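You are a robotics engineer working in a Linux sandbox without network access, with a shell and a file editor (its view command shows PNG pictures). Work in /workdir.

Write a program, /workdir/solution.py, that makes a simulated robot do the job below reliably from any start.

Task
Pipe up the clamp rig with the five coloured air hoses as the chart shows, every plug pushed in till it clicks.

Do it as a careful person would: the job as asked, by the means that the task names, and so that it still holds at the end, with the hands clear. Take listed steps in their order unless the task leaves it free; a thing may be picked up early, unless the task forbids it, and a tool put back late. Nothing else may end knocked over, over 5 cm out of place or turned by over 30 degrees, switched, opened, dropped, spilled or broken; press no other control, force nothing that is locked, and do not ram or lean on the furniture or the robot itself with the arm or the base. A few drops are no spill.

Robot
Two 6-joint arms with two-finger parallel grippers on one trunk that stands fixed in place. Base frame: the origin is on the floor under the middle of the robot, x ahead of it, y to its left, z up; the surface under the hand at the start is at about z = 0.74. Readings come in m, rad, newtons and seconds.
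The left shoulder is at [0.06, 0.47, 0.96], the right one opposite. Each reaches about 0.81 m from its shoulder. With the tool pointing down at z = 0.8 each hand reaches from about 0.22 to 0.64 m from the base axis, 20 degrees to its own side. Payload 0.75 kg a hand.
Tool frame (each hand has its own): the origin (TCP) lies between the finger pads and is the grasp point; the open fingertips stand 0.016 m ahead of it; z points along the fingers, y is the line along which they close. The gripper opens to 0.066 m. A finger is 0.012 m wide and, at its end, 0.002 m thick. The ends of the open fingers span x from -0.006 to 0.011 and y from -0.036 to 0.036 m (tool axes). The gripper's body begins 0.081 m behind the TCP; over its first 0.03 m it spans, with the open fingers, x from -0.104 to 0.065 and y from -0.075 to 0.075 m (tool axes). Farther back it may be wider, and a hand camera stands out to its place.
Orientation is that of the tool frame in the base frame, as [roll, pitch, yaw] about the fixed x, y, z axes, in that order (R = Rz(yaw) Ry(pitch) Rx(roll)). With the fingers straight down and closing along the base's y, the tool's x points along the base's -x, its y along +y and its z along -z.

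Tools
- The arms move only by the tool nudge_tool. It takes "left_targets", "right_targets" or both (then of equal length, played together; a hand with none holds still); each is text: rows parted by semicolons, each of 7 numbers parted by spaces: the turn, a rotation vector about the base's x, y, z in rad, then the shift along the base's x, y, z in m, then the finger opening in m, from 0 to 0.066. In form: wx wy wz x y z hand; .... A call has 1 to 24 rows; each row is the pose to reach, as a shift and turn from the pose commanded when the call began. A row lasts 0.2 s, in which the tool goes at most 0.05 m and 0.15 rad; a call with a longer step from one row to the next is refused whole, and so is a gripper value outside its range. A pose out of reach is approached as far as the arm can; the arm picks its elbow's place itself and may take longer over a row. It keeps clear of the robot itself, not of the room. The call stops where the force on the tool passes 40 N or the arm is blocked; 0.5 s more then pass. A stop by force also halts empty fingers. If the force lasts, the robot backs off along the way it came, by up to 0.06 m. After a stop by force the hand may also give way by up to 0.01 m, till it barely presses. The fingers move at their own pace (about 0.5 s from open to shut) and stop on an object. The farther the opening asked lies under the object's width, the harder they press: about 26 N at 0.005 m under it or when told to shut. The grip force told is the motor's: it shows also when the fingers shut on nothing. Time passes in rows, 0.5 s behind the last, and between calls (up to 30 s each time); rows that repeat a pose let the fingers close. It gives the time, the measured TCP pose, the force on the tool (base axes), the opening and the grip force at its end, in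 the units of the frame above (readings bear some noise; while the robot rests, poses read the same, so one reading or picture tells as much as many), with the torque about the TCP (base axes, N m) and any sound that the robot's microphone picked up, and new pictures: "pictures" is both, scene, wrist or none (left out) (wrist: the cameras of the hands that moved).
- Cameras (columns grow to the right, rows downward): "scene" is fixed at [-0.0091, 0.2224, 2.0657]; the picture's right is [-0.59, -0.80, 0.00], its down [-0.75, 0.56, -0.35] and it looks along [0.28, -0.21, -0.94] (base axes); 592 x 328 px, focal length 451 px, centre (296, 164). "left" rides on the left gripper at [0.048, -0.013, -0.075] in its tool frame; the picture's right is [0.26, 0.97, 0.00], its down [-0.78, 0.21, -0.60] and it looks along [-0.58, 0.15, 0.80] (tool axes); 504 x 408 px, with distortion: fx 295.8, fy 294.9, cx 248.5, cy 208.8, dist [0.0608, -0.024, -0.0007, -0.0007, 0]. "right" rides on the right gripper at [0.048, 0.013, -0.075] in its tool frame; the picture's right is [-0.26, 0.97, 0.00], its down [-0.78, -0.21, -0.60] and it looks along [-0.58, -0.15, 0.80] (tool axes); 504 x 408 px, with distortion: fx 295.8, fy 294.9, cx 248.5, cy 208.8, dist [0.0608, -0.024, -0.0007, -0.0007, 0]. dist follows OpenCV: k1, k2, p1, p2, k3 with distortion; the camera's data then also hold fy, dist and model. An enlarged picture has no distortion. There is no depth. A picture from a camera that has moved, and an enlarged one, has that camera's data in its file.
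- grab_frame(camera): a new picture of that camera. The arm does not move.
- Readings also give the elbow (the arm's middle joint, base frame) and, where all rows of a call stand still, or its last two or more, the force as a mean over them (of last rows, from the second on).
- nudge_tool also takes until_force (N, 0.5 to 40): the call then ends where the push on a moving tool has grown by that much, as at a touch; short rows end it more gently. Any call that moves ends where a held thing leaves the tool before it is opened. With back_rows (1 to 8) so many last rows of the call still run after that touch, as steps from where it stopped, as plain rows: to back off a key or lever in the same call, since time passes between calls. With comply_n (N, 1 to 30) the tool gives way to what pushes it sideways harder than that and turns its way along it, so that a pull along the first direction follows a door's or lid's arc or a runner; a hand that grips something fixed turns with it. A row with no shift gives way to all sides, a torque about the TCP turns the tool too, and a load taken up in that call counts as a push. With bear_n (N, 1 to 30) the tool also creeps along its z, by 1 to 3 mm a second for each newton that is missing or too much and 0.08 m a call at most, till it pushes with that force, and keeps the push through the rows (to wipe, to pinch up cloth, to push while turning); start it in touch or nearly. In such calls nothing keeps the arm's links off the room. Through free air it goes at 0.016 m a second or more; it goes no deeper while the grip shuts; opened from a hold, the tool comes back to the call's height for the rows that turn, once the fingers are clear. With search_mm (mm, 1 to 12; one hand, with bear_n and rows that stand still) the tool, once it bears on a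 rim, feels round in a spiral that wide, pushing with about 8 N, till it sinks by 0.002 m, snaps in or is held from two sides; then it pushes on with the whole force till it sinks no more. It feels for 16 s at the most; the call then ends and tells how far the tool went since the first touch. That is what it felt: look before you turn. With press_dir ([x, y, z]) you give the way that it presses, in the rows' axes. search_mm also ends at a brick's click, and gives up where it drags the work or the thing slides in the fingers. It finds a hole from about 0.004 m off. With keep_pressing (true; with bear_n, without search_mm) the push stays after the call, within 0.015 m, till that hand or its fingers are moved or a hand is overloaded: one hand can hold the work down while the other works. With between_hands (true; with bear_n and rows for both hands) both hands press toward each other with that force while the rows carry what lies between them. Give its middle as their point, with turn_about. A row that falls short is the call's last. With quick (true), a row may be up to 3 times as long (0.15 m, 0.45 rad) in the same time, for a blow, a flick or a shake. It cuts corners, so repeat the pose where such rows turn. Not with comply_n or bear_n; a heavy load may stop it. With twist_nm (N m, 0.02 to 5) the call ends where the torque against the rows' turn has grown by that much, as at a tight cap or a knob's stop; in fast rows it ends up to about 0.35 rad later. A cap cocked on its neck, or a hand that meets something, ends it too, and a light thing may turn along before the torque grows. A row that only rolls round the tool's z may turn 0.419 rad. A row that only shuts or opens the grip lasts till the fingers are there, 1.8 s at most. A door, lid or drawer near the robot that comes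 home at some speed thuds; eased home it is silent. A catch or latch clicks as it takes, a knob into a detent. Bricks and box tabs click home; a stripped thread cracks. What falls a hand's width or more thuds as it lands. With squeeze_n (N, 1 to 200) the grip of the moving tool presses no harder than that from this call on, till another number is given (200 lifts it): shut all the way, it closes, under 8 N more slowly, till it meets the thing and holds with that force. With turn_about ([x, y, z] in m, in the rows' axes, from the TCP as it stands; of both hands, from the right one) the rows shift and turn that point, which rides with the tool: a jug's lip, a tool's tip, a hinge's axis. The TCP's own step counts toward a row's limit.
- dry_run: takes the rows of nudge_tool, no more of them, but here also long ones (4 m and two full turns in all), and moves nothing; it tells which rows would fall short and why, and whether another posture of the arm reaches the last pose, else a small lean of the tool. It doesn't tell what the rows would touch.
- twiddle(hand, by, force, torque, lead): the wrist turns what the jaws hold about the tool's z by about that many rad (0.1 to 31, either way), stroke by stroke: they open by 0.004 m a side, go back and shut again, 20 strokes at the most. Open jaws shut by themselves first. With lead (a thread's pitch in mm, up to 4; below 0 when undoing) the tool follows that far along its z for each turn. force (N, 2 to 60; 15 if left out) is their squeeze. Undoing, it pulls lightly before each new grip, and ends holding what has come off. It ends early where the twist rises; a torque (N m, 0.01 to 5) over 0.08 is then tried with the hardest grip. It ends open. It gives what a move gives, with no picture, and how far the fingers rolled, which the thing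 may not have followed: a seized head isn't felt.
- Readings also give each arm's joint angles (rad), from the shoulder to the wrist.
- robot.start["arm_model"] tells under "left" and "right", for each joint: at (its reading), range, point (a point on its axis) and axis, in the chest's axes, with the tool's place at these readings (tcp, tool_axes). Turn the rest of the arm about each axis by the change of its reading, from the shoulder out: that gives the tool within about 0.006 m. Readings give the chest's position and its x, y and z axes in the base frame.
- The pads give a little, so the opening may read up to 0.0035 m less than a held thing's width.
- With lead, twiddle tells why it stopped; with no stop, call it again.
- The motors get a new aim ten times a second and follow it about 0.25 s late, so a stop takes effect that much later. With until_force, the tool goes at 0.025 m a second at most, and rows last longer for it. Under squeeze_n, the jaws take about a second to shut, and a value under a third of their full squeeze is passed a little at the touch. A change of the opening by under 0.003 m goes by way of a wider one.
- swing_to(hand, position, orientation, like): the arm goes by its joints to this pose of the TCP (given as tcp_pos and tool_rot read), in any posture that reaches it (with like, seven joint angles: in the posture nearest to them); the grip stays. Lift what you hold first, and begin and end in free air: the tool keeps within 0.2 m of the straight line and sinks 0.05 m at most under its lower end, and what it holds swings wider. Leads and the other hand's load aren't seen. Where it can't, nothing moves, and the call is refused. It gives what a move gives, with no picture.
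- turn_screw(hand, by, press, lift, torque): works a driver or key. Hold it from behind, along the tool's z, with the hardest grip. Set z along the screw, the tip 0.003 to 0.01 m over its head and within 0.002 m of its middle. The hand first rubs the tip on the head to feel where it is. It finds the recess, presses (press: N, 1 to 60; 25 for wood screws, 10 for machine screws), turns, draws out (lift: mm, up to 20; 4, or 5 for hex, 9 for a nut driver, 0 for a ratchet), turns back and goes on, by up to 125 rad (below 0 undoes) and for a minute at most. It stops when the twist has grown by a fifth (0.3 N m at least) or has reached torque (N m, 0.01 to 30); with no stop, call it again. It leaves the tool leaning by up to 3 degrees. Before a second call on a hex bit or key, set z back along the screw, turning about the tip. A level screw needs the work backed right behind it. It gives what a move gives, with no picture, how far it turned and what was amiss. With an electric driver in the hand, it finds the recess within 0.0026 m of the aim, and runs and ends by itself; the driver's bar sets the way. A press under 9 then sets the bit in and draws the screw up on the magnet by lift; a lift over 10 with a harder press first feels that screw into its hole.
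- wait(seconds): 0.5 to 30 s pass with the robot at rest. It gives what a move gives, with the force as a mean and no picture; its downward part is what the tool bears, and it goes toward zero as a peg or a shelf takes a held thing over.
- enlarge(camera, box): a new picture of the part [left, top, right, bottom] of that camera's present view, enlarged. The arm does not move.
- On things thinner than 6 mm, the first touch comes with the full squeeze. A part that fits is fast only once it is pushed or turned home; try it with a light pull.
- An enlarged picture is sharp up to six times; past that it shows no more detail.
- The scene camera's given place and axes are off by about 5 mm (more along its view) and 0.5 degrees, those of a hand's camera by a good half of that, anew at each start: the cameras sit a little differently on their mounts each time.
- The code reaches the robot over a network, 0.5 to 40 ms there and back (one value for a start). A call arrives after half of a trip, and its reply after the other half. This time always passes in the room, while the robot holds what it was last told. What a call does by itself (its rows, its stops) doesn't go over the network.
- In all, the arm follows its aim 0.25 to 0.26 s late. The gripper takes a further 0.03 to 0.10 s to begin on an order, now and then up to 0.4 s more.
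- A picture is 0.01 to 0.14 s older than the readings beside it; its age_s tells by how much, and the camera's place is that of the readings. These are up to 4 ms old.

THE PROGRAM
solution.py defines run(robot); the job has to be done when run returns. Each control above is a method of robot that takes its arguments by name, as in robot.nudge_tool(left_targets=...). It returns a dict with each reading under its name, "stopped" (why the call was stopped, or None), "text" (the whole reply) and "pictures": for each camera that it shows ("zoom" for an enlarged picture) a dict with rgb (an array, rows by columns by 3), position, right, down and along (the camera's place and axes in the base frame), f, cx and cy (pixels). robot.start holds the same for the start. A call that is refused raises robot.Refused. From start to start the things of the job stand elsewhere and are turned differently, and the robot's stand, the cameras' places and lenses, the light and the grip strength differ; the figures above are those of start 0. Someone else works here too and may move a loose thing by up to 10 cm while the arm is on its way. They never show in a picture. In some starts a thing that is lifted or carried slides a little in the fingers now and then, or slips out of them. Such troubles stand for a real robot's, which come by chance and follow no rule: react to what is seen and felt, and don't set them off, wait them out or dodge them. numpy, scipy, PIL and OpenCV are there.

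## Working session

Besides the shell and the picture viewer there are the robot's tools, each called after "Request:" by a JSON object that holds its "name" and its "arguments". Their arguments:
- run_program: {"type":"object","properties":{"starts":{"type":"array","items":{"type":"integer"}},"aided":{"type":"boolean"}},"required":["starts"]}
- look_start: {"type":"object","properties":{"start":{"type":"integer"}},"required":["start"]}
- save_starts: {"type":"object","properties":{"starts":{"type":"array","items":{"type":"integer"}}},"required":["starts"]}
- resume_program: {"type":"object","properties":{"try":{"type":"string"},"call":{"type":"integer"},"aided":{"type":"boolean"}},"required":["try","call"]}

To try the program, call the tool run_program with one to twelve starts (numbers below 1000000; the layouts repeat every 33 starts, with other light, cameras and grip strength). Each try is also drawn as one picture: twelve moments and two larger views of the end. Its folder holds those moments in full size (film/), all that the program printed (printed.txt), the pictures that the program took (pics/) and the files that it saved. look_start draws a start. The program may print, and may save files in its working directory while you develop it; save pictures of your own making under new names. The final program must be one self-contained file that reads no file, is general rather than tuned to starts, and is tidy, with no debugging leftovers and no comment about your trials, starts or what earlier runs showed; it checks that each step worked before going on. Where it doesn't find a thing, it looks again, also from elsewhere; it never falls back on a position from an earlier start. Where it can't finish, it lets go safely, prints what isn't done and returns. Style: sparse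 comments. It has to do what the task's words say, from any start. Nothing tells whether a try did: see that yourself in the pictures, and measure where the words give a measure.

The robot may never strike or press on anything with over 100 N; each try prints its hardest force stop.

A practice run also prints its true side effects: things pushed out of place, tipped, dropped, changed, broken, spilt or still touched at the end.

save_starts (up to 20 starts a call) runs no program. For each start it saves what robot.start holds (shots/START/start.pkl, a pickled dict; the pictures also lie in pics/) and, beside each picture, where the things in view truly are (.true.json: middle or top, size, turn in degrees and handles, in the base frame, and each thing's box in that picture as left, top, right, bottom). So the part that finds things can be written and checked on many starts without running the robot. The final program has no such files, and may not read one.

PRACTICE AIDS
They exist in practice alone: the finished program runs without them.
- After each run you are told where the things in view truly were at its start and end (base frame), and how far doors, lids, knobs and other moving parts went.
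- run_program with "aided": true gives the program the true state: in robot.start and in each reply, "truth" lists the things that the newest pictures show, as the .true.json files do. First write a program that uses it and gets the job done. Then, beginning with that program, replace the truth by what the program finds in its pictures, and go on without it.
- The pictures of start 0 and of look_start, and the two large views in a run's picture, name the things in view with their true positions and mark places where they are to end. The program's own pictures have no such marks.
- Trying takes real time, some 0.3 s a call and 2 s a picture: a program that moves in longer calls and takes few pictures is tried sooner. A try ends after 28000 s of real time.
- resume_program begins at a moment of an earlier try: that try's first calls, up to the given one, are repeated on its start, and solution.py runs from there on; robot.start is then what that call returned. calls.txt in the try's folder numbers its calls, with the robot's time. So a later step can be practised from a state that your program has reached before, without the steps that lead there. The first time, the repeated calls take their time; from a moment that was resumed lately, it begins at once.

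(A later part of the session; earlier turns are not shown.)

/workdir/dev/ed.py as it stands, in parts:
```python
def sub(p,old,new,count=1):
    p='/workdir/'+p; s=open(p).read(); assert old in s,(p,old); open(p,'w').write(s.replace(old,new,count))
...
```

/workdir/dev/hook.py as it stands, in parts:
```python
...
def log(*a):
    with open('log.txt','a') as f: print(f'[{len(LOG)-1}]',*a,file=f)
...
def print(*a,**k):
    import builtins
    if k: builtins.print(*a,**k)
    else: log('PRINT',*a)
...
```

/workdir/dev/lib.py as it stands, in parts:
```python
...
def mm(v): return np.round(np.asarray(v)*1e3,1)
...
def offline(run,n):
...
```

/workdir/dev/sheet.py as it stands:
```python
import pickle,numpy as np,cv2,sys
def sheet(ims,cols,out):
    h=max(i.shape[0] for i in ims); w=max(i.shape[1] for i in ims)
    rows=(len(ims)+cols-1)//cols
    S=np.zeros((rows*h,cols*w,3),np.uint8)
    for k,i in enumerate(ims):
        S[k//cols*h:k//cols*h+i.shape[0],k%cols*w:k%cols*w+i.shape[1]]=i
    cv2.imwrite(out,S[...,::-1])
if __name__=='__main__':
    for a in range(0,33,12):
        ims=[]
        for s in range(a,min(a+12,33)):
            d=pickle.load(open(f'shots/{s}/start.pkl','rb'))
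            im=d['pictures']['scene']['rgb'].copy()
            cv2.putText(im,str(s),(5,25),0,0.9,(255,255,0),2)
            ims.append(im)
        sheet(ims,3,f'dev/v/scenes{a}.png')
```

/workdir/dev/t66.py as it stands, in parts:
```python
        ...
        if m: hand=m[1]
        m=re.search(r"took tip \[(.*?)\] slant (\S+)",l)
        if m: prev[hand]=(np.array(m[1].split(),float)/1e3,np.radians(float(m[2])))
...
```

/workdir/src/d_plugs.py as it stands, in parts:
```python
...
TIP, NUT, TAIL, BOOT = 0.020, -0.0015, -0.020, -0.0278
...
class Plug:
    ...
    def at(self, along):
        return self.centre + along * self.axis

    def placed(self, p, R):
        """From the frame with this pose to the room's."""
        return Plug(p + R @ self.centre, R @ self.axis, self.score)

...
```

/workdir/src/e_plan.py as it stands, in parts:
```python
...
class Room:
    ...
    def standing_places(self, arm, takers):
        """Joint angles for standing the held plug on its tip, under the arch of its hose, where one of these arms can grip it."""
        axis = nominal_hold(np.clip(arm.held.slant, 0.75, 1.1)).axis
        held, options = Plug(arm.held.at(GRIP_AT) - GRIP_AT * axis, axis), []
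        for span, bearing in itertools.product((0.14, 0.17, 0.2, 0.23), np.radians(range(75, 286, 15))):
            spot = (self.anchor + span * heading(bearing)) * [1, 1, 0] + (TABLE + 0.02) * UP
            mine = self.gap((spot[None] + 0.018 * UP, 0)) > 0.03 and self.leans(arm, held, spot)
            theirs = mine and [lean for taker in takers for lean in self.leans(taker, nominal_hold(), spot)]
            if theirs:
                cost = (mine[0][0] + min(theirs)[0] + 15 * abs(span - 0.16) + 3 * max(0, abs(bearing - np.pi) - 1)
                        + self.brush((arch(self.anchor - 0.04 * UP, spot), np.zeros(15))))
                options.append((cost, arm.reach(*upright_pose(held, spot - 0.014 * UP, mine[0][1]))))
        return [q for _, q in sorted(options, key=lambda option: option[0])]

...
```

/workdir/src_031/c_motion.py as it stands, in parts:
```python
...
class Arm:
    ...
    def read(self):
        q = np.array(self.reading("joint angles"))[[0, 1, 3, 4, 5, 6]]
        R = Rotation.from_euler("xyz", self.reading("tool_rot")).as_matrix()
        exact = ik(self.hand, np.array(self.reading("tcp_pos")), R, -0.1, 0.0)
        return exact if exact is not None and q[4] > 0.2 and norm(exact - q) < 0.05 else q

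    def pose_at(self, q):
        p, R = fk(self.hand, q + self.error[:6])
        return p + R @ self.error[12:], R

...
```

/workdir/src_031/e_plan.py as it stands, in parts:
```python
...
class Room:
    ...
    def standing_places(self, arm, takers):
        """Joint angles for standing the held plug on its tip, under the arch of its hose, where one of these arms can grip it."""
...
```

```bash
cd /workdir && cat src/a_geom.py src/c_motion.py; sed -n 288,302p src/g_job.py
```

```text
"""Pipes up the clamp rig: five air hoses, ten push-in plugs."""
import contextlib
import copy
import itertools

import cv2
import numpy as np
from scipy.optimize import least_squares, nnls
from scipy.spatial.distance import cdist
from scipy.spatial.transform import Rotation

# ---------------------------------------------------------------- geometry

HANDS = ("left", "right")
UP = np.array([0.0, 0.0, 1.0])
TABLE = 0.74
PORT_Z = TABLE + 0.052

# Sockets in the rig's own frame: origin at port 2, x away from the robot.
PORTS = {name: np.array(mm) / 1000.0 for name, mm in {
    "S": (0, 180, 10), "P": (0, 96, 0), "1": (0, 48, 0), "2": (0, 0, 0), "3": (0, -48, 0), "4": (0, -96, 0),
    "A": (-108, 122, 0), "B": (-108, 68, 0), "C": (-108, -23, 0), "D": (-108, -77, 0)}.items()}
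SOCKETS = np.array(list(PORTS.values()))


def unit(v):
    v = np.asarray(v, float)
    return v / (np.linalg.norm(v, axis=-1, keepdims=True) + 1e-12)


def norm(v):
    return float(np.linalg.norm(v))


def turn(vector):
    return cv2.Rodrigues(np.asarray(vector, float))[0]


def turn_of(R):
    return Rotation.from_matrix(R).as_rotvec()


def rot_z(a):
    c, s = np.cos(a), np.sin(a)
    return np.array([[c, -s, 0], [s, c, 0], [0, 0, 1.0]])


def rot_y(a):
    c, s = np.cos(a), np.sin(a)
    return np.array([[c, 0, s], [0, 1.0, 0], [-s, 0, c]])


def heading(a):
    return np.array([np.cos(a), np.sin(a), 0.0])


def angle_between(a, b):
    return float(np.arccos(np.clip(unit(a) @ unit(b), -1, 1)))


def frame(z, x_hint):
    z = unit(z)
    x = unit(x_hint - z * (z @ x_hint))
    return np.column_stack([x, np.cross(z, x), z])


# ---------------------------------------------------------------- arm model

MIRROR = {"left": -1, "right": 1}
UPPER_ARM, FOREARM, HAND, KNEE = 0.30594, 0.3, 0.1997, 0.1974
Q_LOW = np.array([-3.054, -1.815, 0.035, -3.054, -1.832, -3.054])
Q_HIGH = np.array([3.054, 1.2217, 3.106, 3.054, 2.199, 3.054])


def shoulder(hand):
    return np.array([0.06, -0.47 * MIRROR[hand], 0.96])


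def chain(hand, q):
    """Elbow, wrist, tool point and tool axes at these joint angles."""
    s = MIRROR[hand]
    base = rot_z(s * q[0])
    elbow = shoulder(hand) + UPPER_ARM * (base @ rot_y(q[1] + KNEE))[:, 2]
    fore = base @ rot_y(q[1] + q[2])
    wrist = elbow + FOREARM * fore[:, 2]
    R = fore @ rot_z(s * q[3]) @ rot_y(q[4]) @ rot_z(s * q[5])
    return elbow, wrist, wrist + HAND * R[:, 2], R


def fk(hand, q):
    return chain(hand, q)[2:]


def ik(hand, p, R, margin=0.06, slack=0.008):
    """Joint angles for a tool pose, elbow up and wrist unflipped; None if out of range."""
    s = MIRROR[hand]
    w = p - HAND * R[:, 2] - shoulder(hand)
    r = np.hypot(w[0], w[1])
    d = np.hypot(r, w[2])
    if not 0.1 < d < UPPER_ARM + FOREARM - slack:
        return None
    azimuth = np.arctan2(w[1], w[0])
    t1 = np.arctan2(r, w[2]) - np.arccos(min(1.0, (d * d + UPPER_ARM ** 2 - FOREARM ** 2) / (2 * d * UPPER_ARM)))
    t2 = np.arctan2(r - UPPER_ARM * np.sin(t1), w[2] - UPPER_ARM * np.cos(t1))
    M = (rot_z(azimuth) @ rot_y(t2)).T @ R
    q = np.array([s * azimuth, t1 - KNEE, t2 - t1 + KNEE, s * np.arctan2(M[1, 2], M[0, 2]),
                  np.arccos(np.clip(M[2, 2], -1, 1)), s * np.arctan2(M[2, 1], -M[2, 0])])
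    return q if np.all(q > Q_LOW + margin) and np.all(q < Q_HIGH - margin) else None


def jacobian(hand, q):
    p, R = fk(hand, q)
    moved = [fk(hand, q + 1e-5 * e) for e in np.eye(6)]
    return np.array([np.r_[p1 - p, (R1 @ R.T)[[2, 0, 1], [1, 2, 0]]] for p1, R1 in moved]).T / 1e-5


# ---------------------------------------------------------------- moving

WIDE = 0.066
HOLD_RANGE = 0.0105, 0.0195
JOINT_STIFFNESS = np.array([43.0, 230, 227, 10, 37, 10])


class Halt(Exception):
    """A step didn't work out."""


class NoWay(Halt):
    """A move wasn't begun, as no free way was found."""


class BadGrip(Halt):
    """The plug sits in this arm's fingers in a way that is of no use."""

    def __init__(self, arm, why):
        super().__init__(f"the plug in the {arm.hand} hand {why}")
        self.arm = arm


class Arm:
    """One arm. Its joints stick within a band round their command; the band is learnt and made up for."""

    def __init__(self, station, hand):
        self.station, self.hand = station, hand
        self.band = np.array([0.002, 0.017, 0.010, 0.007, 0.004, 0.007])
        self.sag = np.array([0.0, -0.014, 0.0, 0.0, -0.012, 0.0])
        self.way = np.zeros(6)
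        self.opening = min(WIDE, self.width)
        self.command = self.read() + self.sag
        self.held = None

    def reading(self, name):
        return self.station.state[f"{self.hand}_{name}"]

    @property
    def width(self):
        return self.reading("width")

    @property
    def error(self):
        return self.station.cal.error[self.hand]

    def read(self):
        q = np.array(self.reading("joint angles"))[[0, 1, 3, 4, 5, 6]]
        R = Rotation.from_euler("xyz", self.reading("tool_rot")).as_matrix()
        exact = ik(self.hand, np.array(self.reading("tcp_pos")), R, -0.1, 0.0)
        return exact if exact is not None and q[4] > 0.2 and norm(exact - q) < 0.05 else q

    def pose_at(self, q):
        p, R = fk(self.hand, q + self.error[:6])
        return p + R @ self.error[12:], R

    def pose(self):
        return self.pose_at(self.read())

    @property
    def tip(self):
        return self.held.placed(*self.pose()).at(TIP)

    def solve(self, p, R, margin=0.06, slack=0.008):
        """The joint readings at which the fingers truly have this pose."""
        q = ik(self.hand, p - R @ self.error[12:], R, -0.1, slack)
        if q is None:
            return None
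        q = q - self.error[:6]
        return q if np.all(q > Q_LOW + margin) and np.all(q < Q_HIGH - margin) else None

    def reach(self, p, R):
        q = self.solve(p, R, 0.02, 0.003)
        if q is None:
            raise NoWay(f"the {self.hand} arm can't reach that far")
        return q

    def line(self, p, R, step=0.02, start=None):
        """Joint waypoints of a straight move; None if part of it is out of reach."""
        p0, R0 = self.pose() if start is None else start
        spin = turn_of(R @ R0.T)
        n = max(1, int(np.ceil(max(norm(p - p0) / step, norm(spin) / (step * 5)))))
        path = [self.solve(p0 + (p - p0) * k / n, turn(spin * k / n) @ R0, 0.01, 0.002) for k in range(1, n + 1)]
        return None if any(q is None for q in path) else path

    def commands(self, path):
        """Commands that lead the joints along this path in spite of their stickiness, and how each ends up loaded."""
        q = self.read()
        load = np.clip((self.command - q - self.sag) / self.band, -1, 1)
        out = []
        for goal in path:
            load = np.clip(load + (goal - q) / 0.0012, -1, 1) * (np.abs(goal - q) > 1e-6)
            q = goal
            out.append(goal + self.sag + load * self.band)
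        return out

    def learn(self, before, path):
        q = self.read()
        lag = self.command - q
        last = path[-1] - (path[-2] if len(path) > 1 else before)
        moved = (np.abs(last) > 0.002) & ((q - before) * last > 0) & (np.abs(q - before) > 0.0015)
        self.way = np.sign(last) * moved
        self.sag = np.where(moved, lag - np.sign(last) * self.band, np.clip(self.sag, lag - self.band, lag + self.band))

    def rebase(self):
        """Sets the robot's aim outright, so that it is known again."""
        self.command = self.read() + self.sag
        p, R = fk(self.hand, self.command)
        with contextlib.suppress(Halt):
            self.station.act("swing_to", hand=self.hand, position=p.tolist(), like=list(self.reading("joint angles")),
                             orientation=Rotation.from_matrix(R).as_euler("xyz").tolist())

    def follow(self, path, opening=None):
        return self.station.follow({self: path}, {self: opening})

    def move(self, p, R=None, opening=None, step=0.02):
        path = self.line(p, self.pose()[1] if R is None else R, step)
        if path is None:
            raise Halt(f"the {self.hand} arm can't reach that far")
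        return self.follow(path, opening)

    def close_in(self, p, R):
        """Goes on to a pose close ahead by steps in which no joint turns back; returns by how much it is missed."""
        weights, force = np.array([1, 1, 1, 0.03, 0.03, 0.03]), np.array(self.reading("force"))
        for share in (0.6, 0.9, 0.9):
            p1, R1 = self.pose()
            if norm(p - p1) < 0.0012 or norm(self.reading("force") - force) > 14:
                break
            J = weights[:, None] * jacobian(self.hand, self.read() + self.error[:6]) * self.way
            goal = share * weights * np.r_[p - p1, turn_of(R @ R1.T)]
            steps = nnls(np.vstack([J, 0.01 * np.eye(6)]), np.r_[goal, np.zeros(6)])[0]
            self.station.play({self: [self.command + self.way * steps]})
        return norm(p - self.pose()[0])

    def stay(self, opening, rows=2, **options):
        self.opening = opening
        return self.station.act("nudge_tool", **{f"{self.hand}_targets": ";".join([f"0 0 0 0 0 0 {opening:.4f}"] * rows)}, **options)

    def check_grip(self):
        if not HOLD_RANGE[0] < self.width < HOLD_RANGE[1]:
            raise BadGrip(self, "is not held")

    def sight(self, q=None):
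        """What the camera covers at these joint angles, without a new picture."""
        view = copy.copy(self.lens)
        view.q, view.key = self.read() if q is None else q, None
        return view

    def look(self, at=None, zoom=1.0):
        """A picture from this hand; with zoom, an enlargement round the point `at`."""
        station = self.station
        if zoom > 1:
            whole = self.sight()
            half = whole.size / zoom / 2
            middle = np.clip(whole.project(at), half, whole.size - half)
            box = [int(x) for x in (*(middle - half), *(middle + half))]
            pic = station.act("enlarge", camera=self.hand, box=box)["pictures"]["zoom"]
        else:
            pic = station.act("grab_frame", camera=self.hand)["pictures"][self.hand]
        return View(station.cal, self.hand, pic, self.read(), self.width, station.gain[self.hand])

    def aimed(self, eye, target, up, pitch=0.0):
        """The tool pose that puts the camera at `eye`, with `target` that far (rad) above the picture's middle."""
        offset, C = self.station.cal.mount[self.hand]
        W = frame(target - eye, np.cross(target - eye, up))
        W = turn(-pitch * W[:, 0]) @ W
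        R = W @ C.T
        return eye - R @ offset, R


class Station:
    """The robot with what is known of it."""

    def __init__(self, robot):
        self.robot, self.state = robot, robot.start
        self.clicked = self.popped = False
        self.cal = Calibration()
        self.gain = {hand: np.ones(3, np.float32) for hand in HANDS}
        self.arms = {hand: Arm(self, hand) for hand in HANDS}
        for hand, arm in self.arms.items():
            pic = robot.start["pictures"].get(hand) or self.act("grab_frame", camera=hand)["pictures"][hand]
            arm.lens = View(self.cal, hand, pic, arm.read(), arm.width)

    def act(self, name, **arguments):
        try:
            reply = getattr(self.robot, name)(**arguments)
        except self.robot.Refused as refusal:
            raise Halt(f"{name} was refused: {refusal}") from None
        if "left_tcp_pos" in reply:
            self.state = reply
        heard = reply.get("heard") or ""
        self.clicked, self.popped = self.clicked or "snap" in heard, self.popped or "pop" in heard
        return reply

    def rebase(self):
        for arm in self.arms.values():
            arm.rebase()

    def follow(self, paths, openings=None):
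        """Leads one or both arms along joint paths."""
        before = {arm: arm.read() for arm in paths}
        for arm, opening in (openings or {}).items():
            arm.opening = arm.opening if opening is None else opening
        reply = self.play({arm: arm.commands(path) for arm, path in paths.items()})
        for arm, path in paths.items():
            arm.learn(before[arm], path)
        return reply

    def play(self, paths):
        """Sends joint commands as rows of tool poses."""
        count = max(len(path) for path in paths.values())
        tracks = {arm: np.array([arm.command, *path]) for arm, path in paths.items()}

        def at(arm, s):
            track = tracks[arm]
            x = s * (len(track) - 1)
            i = min(int(x), len(track) - 2)
            return track[i] + (x - i) * (track[i + 1] - track[i])

        def cut(s0, s1):
            ends = [(fk(arm.hand, at(arm, s0)), fk(arm.hand, at(arm, s1))) for arm in paths]
            rows = max(max(norm(a[0] - b[0]) / 0.047, norm(turn_of(a[1] @ b[1].T)) / 0.14) for a, b in ends)
            rows = max(rows, *(np.abs(at(arm, s1) - at(arm, s0)).max() / 0.25 for arm in paths))
            stops = np.linspace(s0, s1, int(rows) + 2)
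            return [s1] if rows < 1 else [s for a, b in zip(stops, stops[1:]) for s in cut(a, b)]

        marks = [s for k in range(count) for s in cut(k / count, (k + 1) / count)]
        for first in range(0, len(marks), 24):
            chunk, targets = marks[first:first + 24], {}
            for arm in paths:
                p0, R0 = fk(arm.hand, arm.command)
                poses = [fk(arm.hand, at(arm, s)) for s in chunk]
                targets[f"{arm.hand}_targets"] = ";".join(
                    " ".join(f"{x:.5f}" for x in (*turn_of(R @ R0.T), *(p - p0), arm.opening)) for p, R in poses)
            reply = self.act("nudge_tool", **targets)
            if reply["stopped"]:
                self.rebase()
                raise Halt(f"a move was stopped: {reply['stopped']}")
            for arm in paths:
                arm.command = at(arm, chunk[-1])
        return reply


def joint_line(q0, q1, step=0.12):
    n = int(np.abs(q1 - q0).max() / step) + 1
    return [q0 + (q1 - q0) * k / n for k in range(1, n + 1)]

            plugs = [plug for toward in (-UP, None) for plug in find_plugs(views, colour, low, high, toward)]
            rated = [(plug.score + 0.15 * (plug.axis[2] < -0.4), plug) for plug in plugs if plug.centre[2] > low[2]]
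            rating, plug = max(rated, key=lambda pair: pair[0], default=(0, None))
            if rating > 0.4:
                plug = polish(views, colour, plug)
                return plug, trace_hose(views, colour, plug)
        return None

    def hanging_grasp(self, taker, plug, hose, ports, holder_q):
        """The best way to grip a hanging plug: (cost, side, slant)."""
        facing = heading(np.radians(-120) * MIRROR[taker.hand])
        options = self.room.grasps(taker, plug, self.room.slants(taker, ports), body(self.other(taker), holder_q), hose)
        return min(((cost + 0.5 * angle_between(side, facing), side, slant) for cost, side, slant in options),
                   key=lambda option: option[0], default=(np.inf, None, None))
```

```bash
cd /workdir && cat dev/hook.py && cat dev/lib.py && cat dev/ed.py && ls dev runs | head -150
```

```text
import pickle, time, traceback, functools
np.set_printoptions(precision=4,suppress=True,linewidth=220)
LOG=[]; NOW={}
def log(*a):
    with open('log.txt','a') as f: print(f'[{len(LOG)-1}]',*a,file=f)
class Tap:
    def __init__(s,robot):
        s._r=robot; s.start=robot.start; s.Refused=robot.Refused; s.f=open('log.pkl','wb'); s.keep('start',{},robot.start)
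    def keep(s,name,k,r):
        LOG.append(name); pickle.dump((name,k,r),s.f); s.f.flush()
        if r.get('pictures'): NOW['truth']=r.get('truth',[])
        if 't' in r: NOW['t']=r['t']
    def __getattr__(s,name):
        def call(**k):
            try: r=getattr(s._r,name)(**k)
            except s.Refused as e: log('REFUSED',name,e); raise
            s.keep(name,k,r)
            extra=[l for l in r['text'].split('\n') if not l.startswith(('left','right','chest','t:','taken','stops so far','head pan')) and 'f, cx and cy' not in l]
            if r.get('stopped') or extra: log('   reply',name,r.get('stopped'),str(extra)[:300])
            return r
        return call
def mm(v): return np.round(np.asarray(v)*1e3,1)
def dg(v): return np.round(np.degrees(v),1)
def vs_truth(p,col):
    T=[t for t in NOW.get('truth',[]) if t['name']==col+' hose plug']
    s=f"{mm(p.centre)} tilt {dg(np.arccos(-p.axis[2])):.0f} az {dg(np.arctan2(p.axis[1],p.axis[0])):.0f} s={p.score:.2f}"
    if T:
        t=min(T,key=lambda t:norm(p.centre-t['centre'])); s+=f" err {mm(p.centre-t['centre'])} ttilt {t['tilt']}"
    return s
def wrap(owner,name,after=None,before=None):
    f=owner[name] if isinstance(owner,dict) else getattr(owner,name)
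    def g(*a,**k):
        if before: before(*a,**k)
        r=f(*a,**k)
        if after: after(r,*a,**k)
        return r
    if isinstance(owner,dict): owner[name]=g
    else: setattr(owner,name,g)
def snap(job,what):
    c=job.cal; n=len(LOG)-1
    log('==',what,'t',NOW.get('t'),'cpu',round(time.process_time()))
    pickle.dump(dict(rig=c.rig,error=c.error,mount=c.mount,gain=job.station.gain,seated=job.room.seated,chart=getattr(job.room.chart,"__dict__",None),
        arms={h:(a.command,a.sag,a.opening,a.held and (a.held.centre,a.held.axis)) for h,a in job.arms.items()}),open(f'state{n}.pkl','wb'))
    pickle.dump((c.rig,c.error,c.mount,job.station.gain),open('cal.pkl','wb'))
def restore(job,path):
    S=pickle.load(open(path,'rb')); c=job.cal; c.rig,c.error,c.mount,job.station.gain,job.room.seated=S['rig'],S['error'],S['mount'],S['gain'],S['seated']
    if S.get('chart'): job.room.chart=Chart.__new__(Chart); job.room.chart.__dict__=S['chart']
    for h,a in job.arms.items():
        a.command,a.sag,a.opening,held=S['arms'][h]; a.held=held and Plug(*held); a.lens.mount=c.mount[h]
def held_s(a): return f"tip {mm(a.held.at(TIP))} slant {dg(np.arctan2(a.held.axis[0],a.held.axis[2]))} y {dg(a.held.axis[1])} s={a.held.score:.2f} w={mm(a.width)}"
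wrap(globals(),'find_plugs',lambda r,views,col,*a,**k: r and log('  find',col,len(views),*['| '+vs_truth(p,col) for p in r[:3]]))
gauge0=gauge_socket
wrap(globals(),'gauge_socket',lambda r,v,g: log('  socket',None if r is None else mm(r-g)))
wrap(Job,'refind',lambda r,j,v,col,p: log('  refind',vs_truth(r,col),'moved',mm(r.centre-p.centre)))
wrap(Job,'gauge_held',lambda r,j,a,col,*x: log('  held',a.hand,held_s(a),'|',vs_truth(a.held.placed(*a.pose()),col)))
wrap(Job,'take',lambda r,j,a,*x: log('  took',held_s(a),'F',a.reading('finger_force')),lambda j,a,col,p,side,slant,*x: log(' take',a.hand,'side',np.round(side,2),dg(slant)))
wrap(Job,'share',lambda r,*a: log(' share',[(x.hand,p,dg(l)) for x,p,l in r]))
for n in ('fetch','hand_over','insert','pass_on'): wrap(Job,n,before=functools.partial(lambda n,j,*a: snap(j,(n,[x for x in a if not isinstance(x,Arm)])),n))
def n0(*a): NOW.update(n=len(LOG))
for n in ('enter','push','pull'): wrap(Stroke,n,functools.partial(lambda n,r,s: log(' ',n,'->',r,s.port,mm(s.arm.tip-s.socket),s.arm.reading('force'),len(LOG)-NOW['n']),n),n0)
wrap(Stroke,'step',lambda r,s,d,f: log('     tip',mm(s.arm.tip-s.socket),'F',s.arm.reading('force'),f))
wrap(Stroke,'run_up',lambda r,s,h: log('     tip run',mm(s.arm.tip-s.socket),mm(h),'lag',mm(s.lag).round()))
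wrap(Room,'standing_places',lambda r,room,a,t: log('  standing',len(r),r and mm(a.held.placed(*a.pose_at(r[0])).at(TIP))))
wrap(Job,'better_hang',lambda r,j,h,p,ho,po,pl,c: log('  better_hang cost',round(c,2),r and (np.round(r[0],2),mm(r[1]))))
wrap(Job,'find_hanging',lambda r,j,a,col,g: r and (log('  hanging',vs_truth(r[0],col)),pickle.dump((r[0].centre,r[0].axis,r[1]),open(f'hang{len(LOG)-1}.pkl','wb'))))
wrap(Job,'take',before=lambda j,*a: log('  cost',NOW.pop('cost',None)))
wrap(Job,'hanging_grasp',lambda r,*a: NOW.update(cost=round(r[0],2)))
wrap(Arm,'close_in',lambda r,a,p,R: log('  close_in',mm((a.pose()[0]-p)@R),a.way))
wrap(Job,'put_down',before=lambda j,a: log(' put_down',a.hand,mm(a.width)))
wrap(Job,'recover',before=lambda j,t: snap(j,('recover',str(t))))
def print(*a,**k):
    import builtins
    if k: builtins.print(*a,**k)
    else: log('PRINT',*a)
wrap(Job,'viewpoints',lambda r,j,a,s,l: log('  viewpoints',len(r),mm(r[0]@rot_z(l))))
import pickle,glob,sys,time,os
for f in sorted(glob.glob('/workdir/src/*.py')): exec(compile(open(f).read(),f,'exec'))
exec(open('/workdir/dev/sheet.py').read().split("if __name__")[0])
np.set_printoptions(precision=4,suppress=True,linewidth=200)
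def u8(a): return np.clip(a,0,255).astype(np.uint8)
def jq(r,h): return np.array(r[h+'_joint angles'])[[0,1,3,4,5,6]]
def load(run):
    f=open(sorted(glob.glob(f'/workdir/runs/{run}*/log.pkl'))[-1],'rb'); L=[]
    while True:
        try: L.append(pickle.load(f))
        except EOFError: return L
def mm(v): return np.round(np.asarray(v)*1e3,1)
def dg(v): return np.round(np.degrees(v),1)
def views(run,calfile='cal.pkl'):
    L=load(run); d=sorted(glob.glob(f'/workdir/runs/{run}*'))[-1]
    cal=Calibration(); cal.rig,cal.error,cal.mount,gain=pickle.load(open(calfile if '/' in calfile else d+'/'+calfile,'rb'))[:4]
    V={}; st=None
    for i,(n,k,r) in enumerate(L):
        if 'left_tcp_pos' in r: st=r
        for c,pic in r.get('pictures',{}).items():
            h=k.get('camera') if c=='zoom' else c
            if h in HANDS: V[i]=View(cal,h,pic,jq(st,h),st[h+'_width'],gain[h]); V[i].truth=r.get('truth')
    return L,cal,V
def draw(v,plugs,size=None,scale=1):
    im=u8(v.rgb).copy()
    im=cv2.resize(im,None,fx=scale,fy=scale,interpolation=cv2.INTER_CUBIC)
    for p in plugs:
        P=v.project(edge_points(v,p.centre[None],p.axis[None])[0][0])
        for s in P: cv2.polylines(im,[np.round(((s+.5)*scale-.5)*16).astype(np.int32)],False,(255,0,255),1,cv2.LINE_AA,4)
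    if size:
        c=(v.project(plugs[0].at(-.005))*scale).astype(int); im=np.pad(im,((size,size),(size,size),(0,0)))
        c=np.clip(c,0,v.size*scale).astype(int); im=im[c[1]+size//2:c[1]+size//2+size,c[0]+size//2:c[0]+size//2+size].copy()
    return im
class Fake:
    class Refused(Exception): pass
    def __init__(s,st): s.start=st
def offline(run,n):
    L=load(run); d=sorted(glob.glob(f'/workdir/runs/{run}*'))[-1]
    st=dict([r for _,_,r in L[:n+1] if 'left_tcp_pos' in r][-1]); st['pictures']=L[0][2]['pictures']
    job=Job(Fake(st)); S=pickle.load(open(f'{d}/state{n}.pkl','rb')); c=job.cal
    c.rig,c.error,c.mount,job.station.gain,job.room.seated=S['rig'],S['error'],S['mount'],S['gain'],S['seated']
    if S.get('chart') and 'pose' in S['chart']: job.room.chart=Chart.__new__(Chart); job.room.chart.__dict__=S['chart']
    for h,a in job.arms.items():
        a.command,a.sag,a.opening,held=S['arms'][h]; a.held=held and Plug(*held); a.lens.mount=c.mount[h]
    return job
def sub(p,old,new,count=1):
    p='/workdir/'+p; s=open(p).read(); assert old in s,(p,old); open(p,'w').write(s.replace(old,new,count))
def between(p,a,b,new):
    p='/workdir/'+p; s=open(p).read(); i=s.index(a); j=s.index(b,i) if b else len(s); open(p,'w').write(s[:i]+new+s[j:])
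dev:
ba.pkl
base.py
cal0.pkl
cal13.pkl
cal8.pkl
dabs.py
e1.py
e10.py
e11.py
e12.py
e2.py
e3.py
e4.py
e5.py
e6.py
e7.py
e8.py
e9.py
ed.py
ent.py
helddata.py
heldset.pkl
hook.py
kin.py
lag.pkl
lagdata.py
lg.sh
lib.py
m1.py
m2.py
m3.py
m4.py
m5.py
mk.sh
plot.py
rg.sh
rings.py
sh.py
sheet.py
sub.py
sum.sh
sv.py
sv2.py
t1.py
t10.py
t12.py
t13.py
t14.py
t15.py
t16.py
t17.py
t18.py
t19.py
t2.py
t20.py
t21.py
t22.py
t23.py
t24.py
t25.py
t26.py
t27.py
t28.py
t29.py
t3.py
t30.py
t31.py
t32.py
t33.py
t34.py
t35.py
t36.py
t37.py
t38.py
t39.py
t4.py
t40.py
t41.py
t42.py
t43.py
t44.py
t45.py
t5.py
t50.py
t6.py
t60.py
t61.py
t62.py
t63.py
t64.py
t65.py
t66.py
t67.py
t68.py
t69.py
t7.py
t70.py
t71.py
t72.py
t73.py
t74.py
t75.py
t8.py
t9.py
v
weval.py
wfeat.py
wres.pkl
wset.pkl
wset.py
zl2.py
zline.py

runs:
002_start1
004_start0
005_start15
005_start25
006_start15
007_start0
007_start13
007_start8
008_start13
009_start15
010_start15
011_start15
012_start15
013_start0
013_start15
013_start8
014_start0
014_start15
014_start8
015_start0
015_start15
015_start8
016_start0
016_start15
016_start8
017_start15
018_start15
019_start15
020_start15
021_start15
022_start15
023_start0
023_start15
023_start20
023_start27
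```

```bash
cd /workdir && grep -n "==\|PRINT\|standing" runs/031_start60/log.txt | cut -c1-150 | sed -n 1,40p; tail -30 dev/t75.py
```

```text
22:[34] == ('fetch', ['red', ['S', 'P']]) t 64.0 cpu 12
52:[61] == ('hand_over', ['red', ['S', 'P']]) t 113.4 cpu 26
75:[78] == ('insert', ['red', ['S', 'P']]) t 153.3 cpu 41
114:[99] == ('insert', ['red', ['S']]) t 183.3 cpu 43
168:[128] == ('fetch', ['blue', ['1', 'B']]) t 218.2 cpu 45
190:[143] == ('hand_over', ['blue', ['1', 'B']]) t 250.3 cpu 59
213:[160] == ('insert', ['blue', ['1', 'B']]) t 289.5 cpu 74
260:[185] == ('insert', ['blue', ['B']]) t 323.6 cpu 76
331:[224] == ('fetch', ['yellow', ['2', 'A']]) t 369.1 cpu 80
354:[239] == ('hand_over', ['yellow', ['2', 'A']]) t 396.7 cpu 94
377:[256] == ('insert', ['yellow', ['2', 'A']]) t 437.2 cpu 109
418:[278] == ('insert', ['yellow', ['A']]) t 470.0 cpu 113
470:[307] == ('fetch', ['green', ['3', 'C']]) t 502.9 cpu 115
492:[322] == ('hand_over', ['green', ['3', 'C']]) t 535.4 cpu 128
522:[345] == ('insert', ['green', ['3', 'C']]) t 580.4 cpu 144
565:[368] == ('insert', ['green', ['C']]) t 613.5 cpu 148
612:[394] == ('fetch', ['white', ['4', 'D']]) t 646.1 cpu 150
643:[414] == ('hand_over', ['white', ['4', 'D']]) t 696.7 cpu 175
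678:[441] == ('insert', ['white', ['4', 'D']]) t 787.9 cpu 217
778:[496] == ('pass_on', ['white']) t 860.7 cpu 226
781:[497]   standing 0 []
788:[505] == ('fetch', ['white', ['D']]) t 877.5 cpu 229
811:[530] PRINT white hose: no loose white plug was found that can be gripped
812:[530] == ('recover', 'no loose white plug was found that can be gripped') t 957.5 cpu 268
813:[530] == ('fetch', ['white', ['D']]) t 957.5 cpu 268
845:[565] PRINT white hose: no loose white plug was found that can be gripped
846:[565] == ('recover', 'no loose white plug was found that can be gripped') t 1058.9 cpu 312
847:[565] == ('fetch', ['white', ['D']]) t 1058.9 cpu 312
879:[600] PRINT white hose: no loose white plug was found that can be gripped
880:[600] == ('recover', 'no loose white plug was found that can be gripped') t 1154.8 cpu 354
881:[600] == ('fetch', ['white', ['D']]) t 1154.8 cpu 354
910:[630] PRINT white hose: no loose white plug was found that can be gripped
911:[630] == ('recover', 'no loose white plug was found that can be gripped') t 1236.9 cpu 391
912:[630] == ('fetch', ['white', ['D']]) t 1236.9 cpu 391
944:[665] PRINT white hose: no loose white plug was found that can be gripped
945:[665] == ('recover', 'no loose white plug was found that can be gripped') t 1343.4 cpu 436
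946:[665] == ('fetch', ['white', ['D']]) t 1343.4 cpu 436
979:[700] PRINT white hose: no loose white plug was found that can be gripped
980:[700] == ('recover', 'no loose white plug was found that can be gripped') t 1447.0 cpu 479
981:[700] == ('fetch', ['white', ['D']]) t 1447.0 cpu 479
exec(open('/workdir/dev/lib.py').read())
import re
W=float(sys.argv[1])
for d in sorted(glob.glob('/workdir/runs/031_*'))+sorted(glob.glob('/workdir/runs/027_*')):
    name=os.path.basename(d); done=set(); out=[]
    Lc=load(name); load0=load
    for l in open(d+'/log.txt'):
        if (m:=re.search(r"\[(\d+)\] == \('insert', \['(\w+)', \['(\w)', '(\w)'\]",l)) and m[1] not in done:
            done.add(m[1]); load=lambda r: Lc; job=offline(name,int(m[1])); load=load0; job.room.hose=m[2]; job.ports=[m[3],m[4]]
            try: plan=job.share(job.ports)
            except Halt: continue
            for arm,port,lean in plan:
                L=job.room.leans(arm,arm.held,job.cal.port(port))
                if not L or arm not in job.room.hands_for(port): continue
                def dist(l):
                    q=arm.reach(*upright_pose(arm.held,job.cal.port(port)+.05*UP,l)); return np.abs(q-arm.read())[[3,5]].sum()
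                c,l2=min(L,key=lambda o:o[0]+W*dist(o[1]))
                if abs(l2-lean)>0.2: out.append(f"{arm.hand[0]}{port} {dg(lean):.0f}>{dg(l2):.0f} c{L[0][0]:.1f}>{c:.1f} d{dist(lean):.1f}>{dist(l2):.1f}")
                elif dist(lean)>4: out.append(f"({arm.hand[0]}{port} d{dist(lean):.1f})")
    print(name[4:],'; '.join(out))
```

```bash
cd /workdir && cat > dev/t76.py <<'E'
exec(open('/workdir/dev/lib.py').read())
job=offline('031_start60',496); job.room.hose='white'; job.ports=['4','D']
arm=job.arms['left']; print(arm.held.slant, [a.hand for a in job.takers])
for hi in (0.87,0.95,1.0,1.05,1.1):
    src=open('/workdir/src/e_plan.py').read().replace('0.75, 1.1)',f'0.75, {hi})')
    g=dict(globals()); exec(src,g)
    r=g['Room'].standing_places(job.room,arm,job.takers)
    print(hi,len(r),[mm(arm.held.placed(*arm.pose_at(q)).at(TIP)) for q in r[:3]])
E
python3 dev/t76.py; sed -n 678,790p runs/031_start60/log.txt | grep -v "tip \[" | cut -c1-170
```

```text
1.0247572735398502 ['right']
0.87 6 [array([ 248.4, -113.1,  746.4]), array([ 240.4, -172.6,  746.4]), array([ 275.4, -224.4,  746.4])]
0.95 6 [array([ 247.5, -115.4,  746.1]), array([ 239.8, -175. ,  746.1]), array([ 275.8, -123.2,  746.1])]
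1.0 6 [array([ 247.2, -116.9,  746. ]), array([ 275.9, -124.7,  746. ]), array([ 269.1, -176.5,  746. ])]
1.05 6 [array([ 247. , -117.7,  746. ]), array([ 276. , -125.5,  746. ]), array([ 269.2, -177.2,  746. ])]
1.1 6 [array([ 247. , -117.7,  746. ]), array([ 276. , -125.5,  746. ]), array([ 269.2, -177.2,  746. ])]
[441] == ('insert', ['white', ['4', 'D']]) t 787.9 cpu 217
[441]  share [('right', '4', np.float64(-124.4)), ('left', 'D', np.float64(143.2))]
[442]    reply nudge_tool None ['head pan, tilt: [-0.223, 1.087]']
[443]    reply nudge_tool None ['head pan, tilt: [-0.223, 1.087]']
[444]    reply nudge_tool None ['head pan, tilt: [-0.223, 1.087]']
[445]   viewpoints 8 [0. 0. 0.]
[446]    reply nudge_tool None ['head pan, tilt: [-0.223, 1.087]']
[446]      tip run [ 0.2 -0.3 10.5] 10.0 lag [-7.  2. -0. -6.  3. -3.]
[447]   socket [-0.7  0.3  0.1]
[448]    reply nudge_tool None ['head pan, tilt: [-0.223, 1.087]']
[448]      tip run [0.1 0.8 2.7] 3.0 lag [-8.  2.  0. -8.  4. -3.]
[449]    reply nudge_tool None ['head pan, tilt: [-0.223, 1.087]']
[449]      tip run [-0.  -0.2  3. ] 3.0 lag [-8.  2.  0. -8.  4. -4.]
[450]    reply nudge_tool None ['head pan, tilt: [-0.223, 1.087]']
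[451]    reply nudge_tool None ['head pan, tilt: [-0.223, 1.087]']
[452]    reply nudge_tool None ['head pan, tilt: [-0.223, 1.087]']
[453]    reply nudge_tool None ['head pan, tilt: [-0.223, 1.087]']
[454]    reply nudge_tool None ['head pan, tilt: [-0.223, 1.087]']
[455]    reply nudge_tool None ['head pan, tilt: [-0.223, 1.087]']
[455]   enter -> False 4 [-1.5  0.6 -1.3] [-2.1, 3.8, 15.4] 8
[456]    reply nudge_tool None ['head pan, tilt: [-0.223, 1.087]']
[457]    reply nudge_tool None ['head pan, tilt: [-0.223, 1.087]']
[458]   viewpoints 8 [0. 0. 0.]
[459]    reply nudge_tool None ['head pan, tilt: [-0.223, 1.087]']
[459]      tip run [-0.9 -1.1 10.3] 10.0 lag [-5.  1. -1. -6.  4.  0.]
[460]   socket [0.1 0.2 0.2]
[461]    reply nudge_tool None ['head pan, tilt: [-0.223, 1.087]']
[461]      tip run [-0.5  0.5  2.3] 3.0 lag [ -6.   0.  -2. -10.   3.   2.]
[462]    reply nudge_tool None ['head pan, tilt: [-0.223, 1.087]']
[462]      tip run [0.5 0.7 4.4] 3.0 lag [-5.  1. -0. -6.  3. -2.]
[463]    reply nudge_tool None ['head pan, tilt: [-0.223, 1.087]']
[464]    reply nudge_tool None ['head pan, tilt: [-0.223, 1.087]']
[465]    reply nudge_tool None ['head pan, tilt: [-0.223, 1.087]']
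[466]    reply nudge_tool None ['head pan, tilt: [-0.223, 1.087]']
[467]    reply nudge_tool None ['head pan, tilt: [-0.223, 1.087]']
[468]    reply nudge_tool None ['head pan, tilt: [-0.223, 1.087]']
[469]    reply nudge_tool None ['head pan, tilt: [-0.223, 1.087]']
[470]    reply nudge_tool None ['head pan, tilt: [-0.223, 1.087]']
[470]   enter -> False 4 [-1.1  0.6 -1.6] [-1.8, 1.2, 14.7] 10
[471]    reply nudge_tool None ['head pan, tilt: [-0.223, 1.087]']
[472]    reply nudge_tool None ['head pan, tilt: [-0.223, 1.087]']
[474]    reply nudge_tool None ['head pan, tilt: [-0.223, 1.087]']
[475]   viewpoints 8 [0. 0. 0.]
[476]    reply nudge_tool None ['head pan, tilt: [-0.223, 1.087]']
[476]      tip run [-3.2  0.9  8.9] 10.0 lag [ -5.  -1.   1.  11.   3. -11.]
[477]   socket [-0.3 -0.2 -0.1]
[478]    reply nudge_tool None ['head pan, tilt: [-0.223, 1.087]']
[478]      tip run [ 1.1 -0.4  4.1] 3.0 lag [ -4.  -0.   1.   7.   3. -10.]
[479]    reply nudge_tool None ['head pan, tilt: [-0.223, 1.087]']
[479]      tip run [0.3 0.1 2.6] 3.0 lag [-3. -1.  1.  2.  2. -6.]
[480]    reply nudge_tool None ['head pan, tilt: [-0.223, 1.087]']
[481]    reply nudge_tool None ['head pan, tilt: [-0.223, 1.087]']
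[482]    reply nudge_tool None ['head pan, tilt: [-0.223, 1.087]']
[483]    reply nudge_tool None ['head pan, tilt: [-0.223, 1.087]']
[484]    reply nudge_tool None ['head pan, tilt: [-0.223, 1.087]']
[485]    reply nudge_tool None ['head pan, tilt: [-0.223, 1.087]']
[486]    reply nudge_tool None ['head pan, tilt: [-0.223, 1.087]']
[486]   enter -> True 4 [-0.7 -0.7 -5.3] [-3.4, 0.1, 9.0] 9
[487]    reply nudge_tool None ['head pan, tilt: [-0.223, 1.087]']
[488]    reply nudge_tool None ['head pan, tilt: [-0.223, 1.087]']
[489]    reply nudge_tool None ['head pan, tilt: [-0.223, 1.087]']
[490]    reply nudge_tool None ['head pan, tilt: [-0.223, 1.087]']
[491]    reply nudge_tool None ['head pan, tilt: [-0.223, 1.087]', 'heard: snap']
[492]    reply nudge_tool None ['head pan, tilt: [-0.223, 1.087]']
[492]   push -> True 4 [ -0.6  -1.2 -13. ] [-2.1, 3.0, 15.0] 6
[493]    reply nudge_tool None ['head pan, tilt: [-0.223, 1.087]']
[494]    reply nudge_tool None ['head pan, tilt: [-0.223, 1.087]']
[495]    reply nudge_tool None ['head pan, tilt: [-0.223, 1.087]']
[496]    reply nudge_tool None ['head pan, tilt: [-0.223, 1.087]']
[496] == ('pass_on', ['white']) t 860.7 cpu 226
[497]  put_down left 13.4
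[497]   standing 0 []
[498]    reply nudge_tool None ['head pan, tilt: [-0.223, 1.087]']
[499]    reply nudge_tool None ['head pan, tilt: [-0.223, 1.087]']
[500]    reply nudge_tool None ['head pan, tilt: [-0.223, 1.087]']
[501]    reply nudge_tool None ['head pan, tilt: [-0.223, 1.087]']
[502]    reply nudge_tool None ['head pan, tilt: [-0.223, 1.087]']
[504]    reply nudge_tool None ['head pan, tilt: [-0.223, 1.087]']
[505] == ('fetch', ['white', ['D']]) t 877.5 cpu 229
[505]   find white 1 | [ 424.1 -179.5  752.4] tilt 101 az 105 s=0.50 err [  2.1   7.5 -10.6] ttilt 67 | [701.5 -96.7 733.7] tilt 57 az -169 s=0.49 err [233.5  84.3 -69.3]
[505]   find white 1 | [ 432.1 -186.8  745.3] tilt 70 az 97 s=0.44 err [ 10.1   0.2 -17.7] ttilt 67 | [ 481.9 -131.   852.1] tilt 100 az 19 s=0.37 err [13.9 50.  49.1] tt
```

```bash
cd /workdir && grep "held" runs/031_start60/log.txt | tail -3 | cut -c1-200; cat > dev/t76.py <<'E'
exec(open('/workdir/dev/lib.py').read())
import re
job=offline('031_start60',496); job.room.hose='white'; job.ports=['4','D']
arm=job.arms['left']
l=[l for l in open('/workdir/runs/031_start60/log.txt') if 'held left' in l][-1]
m=re.search(r'tip \[(.*?)\] slant (\S+)',l); tip=np.array(m[1].split(),float)/1e3; s=np.radians(float(m[2])); ax=np.array([np.sin(s),0,np.cos(s)])
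arm.held=Plug(tip-TIP*ax,ax); print(arm.held.slant)
for hi in (0.87,0.95,1.0,1.05,1.1):
    src=open('/workdir/src/e_plan.py').read().replace('0.75, 1.1)',f'0.75, {hi})')
    g=dict(globals()); exec(src,g)
    r=g['Room'].standing_places(job.room,arm,job.takers)
    print(hi,len(r),[mm(arm.held.placed(*arm.pose_at(q)).at(TIP)) for q in r[:3]])
E
python3 dev/t76.py
```

```text
[473]   held right tip [22.   0.5 35.6] slant 47.9 y 1.3 s=0.70 w=13.2 | [ 472.6 -175.6  839.6] tilt 4 az 50 s=0.70 err [ 0.6  3.4 -0.4] ttilt 3
[475]   held right tip [21.9  0.4 35.6] slant 47.2 y 0.3 s=0.73 w=13.2 | [ 469.5 -177.6  835.6] tilt 1 az 0 s=0.73 err [ 0.5  2.4 -1.4] ttilt 1
[497]   held left tip [29.5  0.8 15.2] slant 87.6 y 0.8 s=0.71 w=13.4 | [ 311.  -123.5  863. ] tilt 29 az 137 s=0.71 err [ 2.  -1.5  0. ] ttilt 33
1.5289084247470326
0.87 6 [array([ 244.1, -159.2,  752.4]), array([251.3, -99.5, 752.4]), array([ 274.7, -106.9,  752.4])]
0.95 6 [array([ 243.6, -161.1,  751. ]), array([ 250.9, -101.4,  751. ]), array([ 274.8, -108.9,  751. ])]
1.0 6 [array([ 243.3, -162.3,  750.2]), array([ 274.9, -110.1,  750.2]), array([ 250.6, -102.7,  750.2])]
1.05 2 [array([ 268.7, -163.2,  749.4]), array([ 252.6, -104.7,  749.4])]
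1.1 1 [array([ 268.8, -164.6,  748.8])]
```

```bash
cd /workdir && python3 - <<'E'
exec(open('dev/ed.py').read())
sub('src/e_plan.py','np.clip(arm.held.slant, 0.75, 1.1)','np.clip(arm.held.slant, 0.75, 1.0)')
E
sh dev/mk.sh m1
```

```text
ok
```

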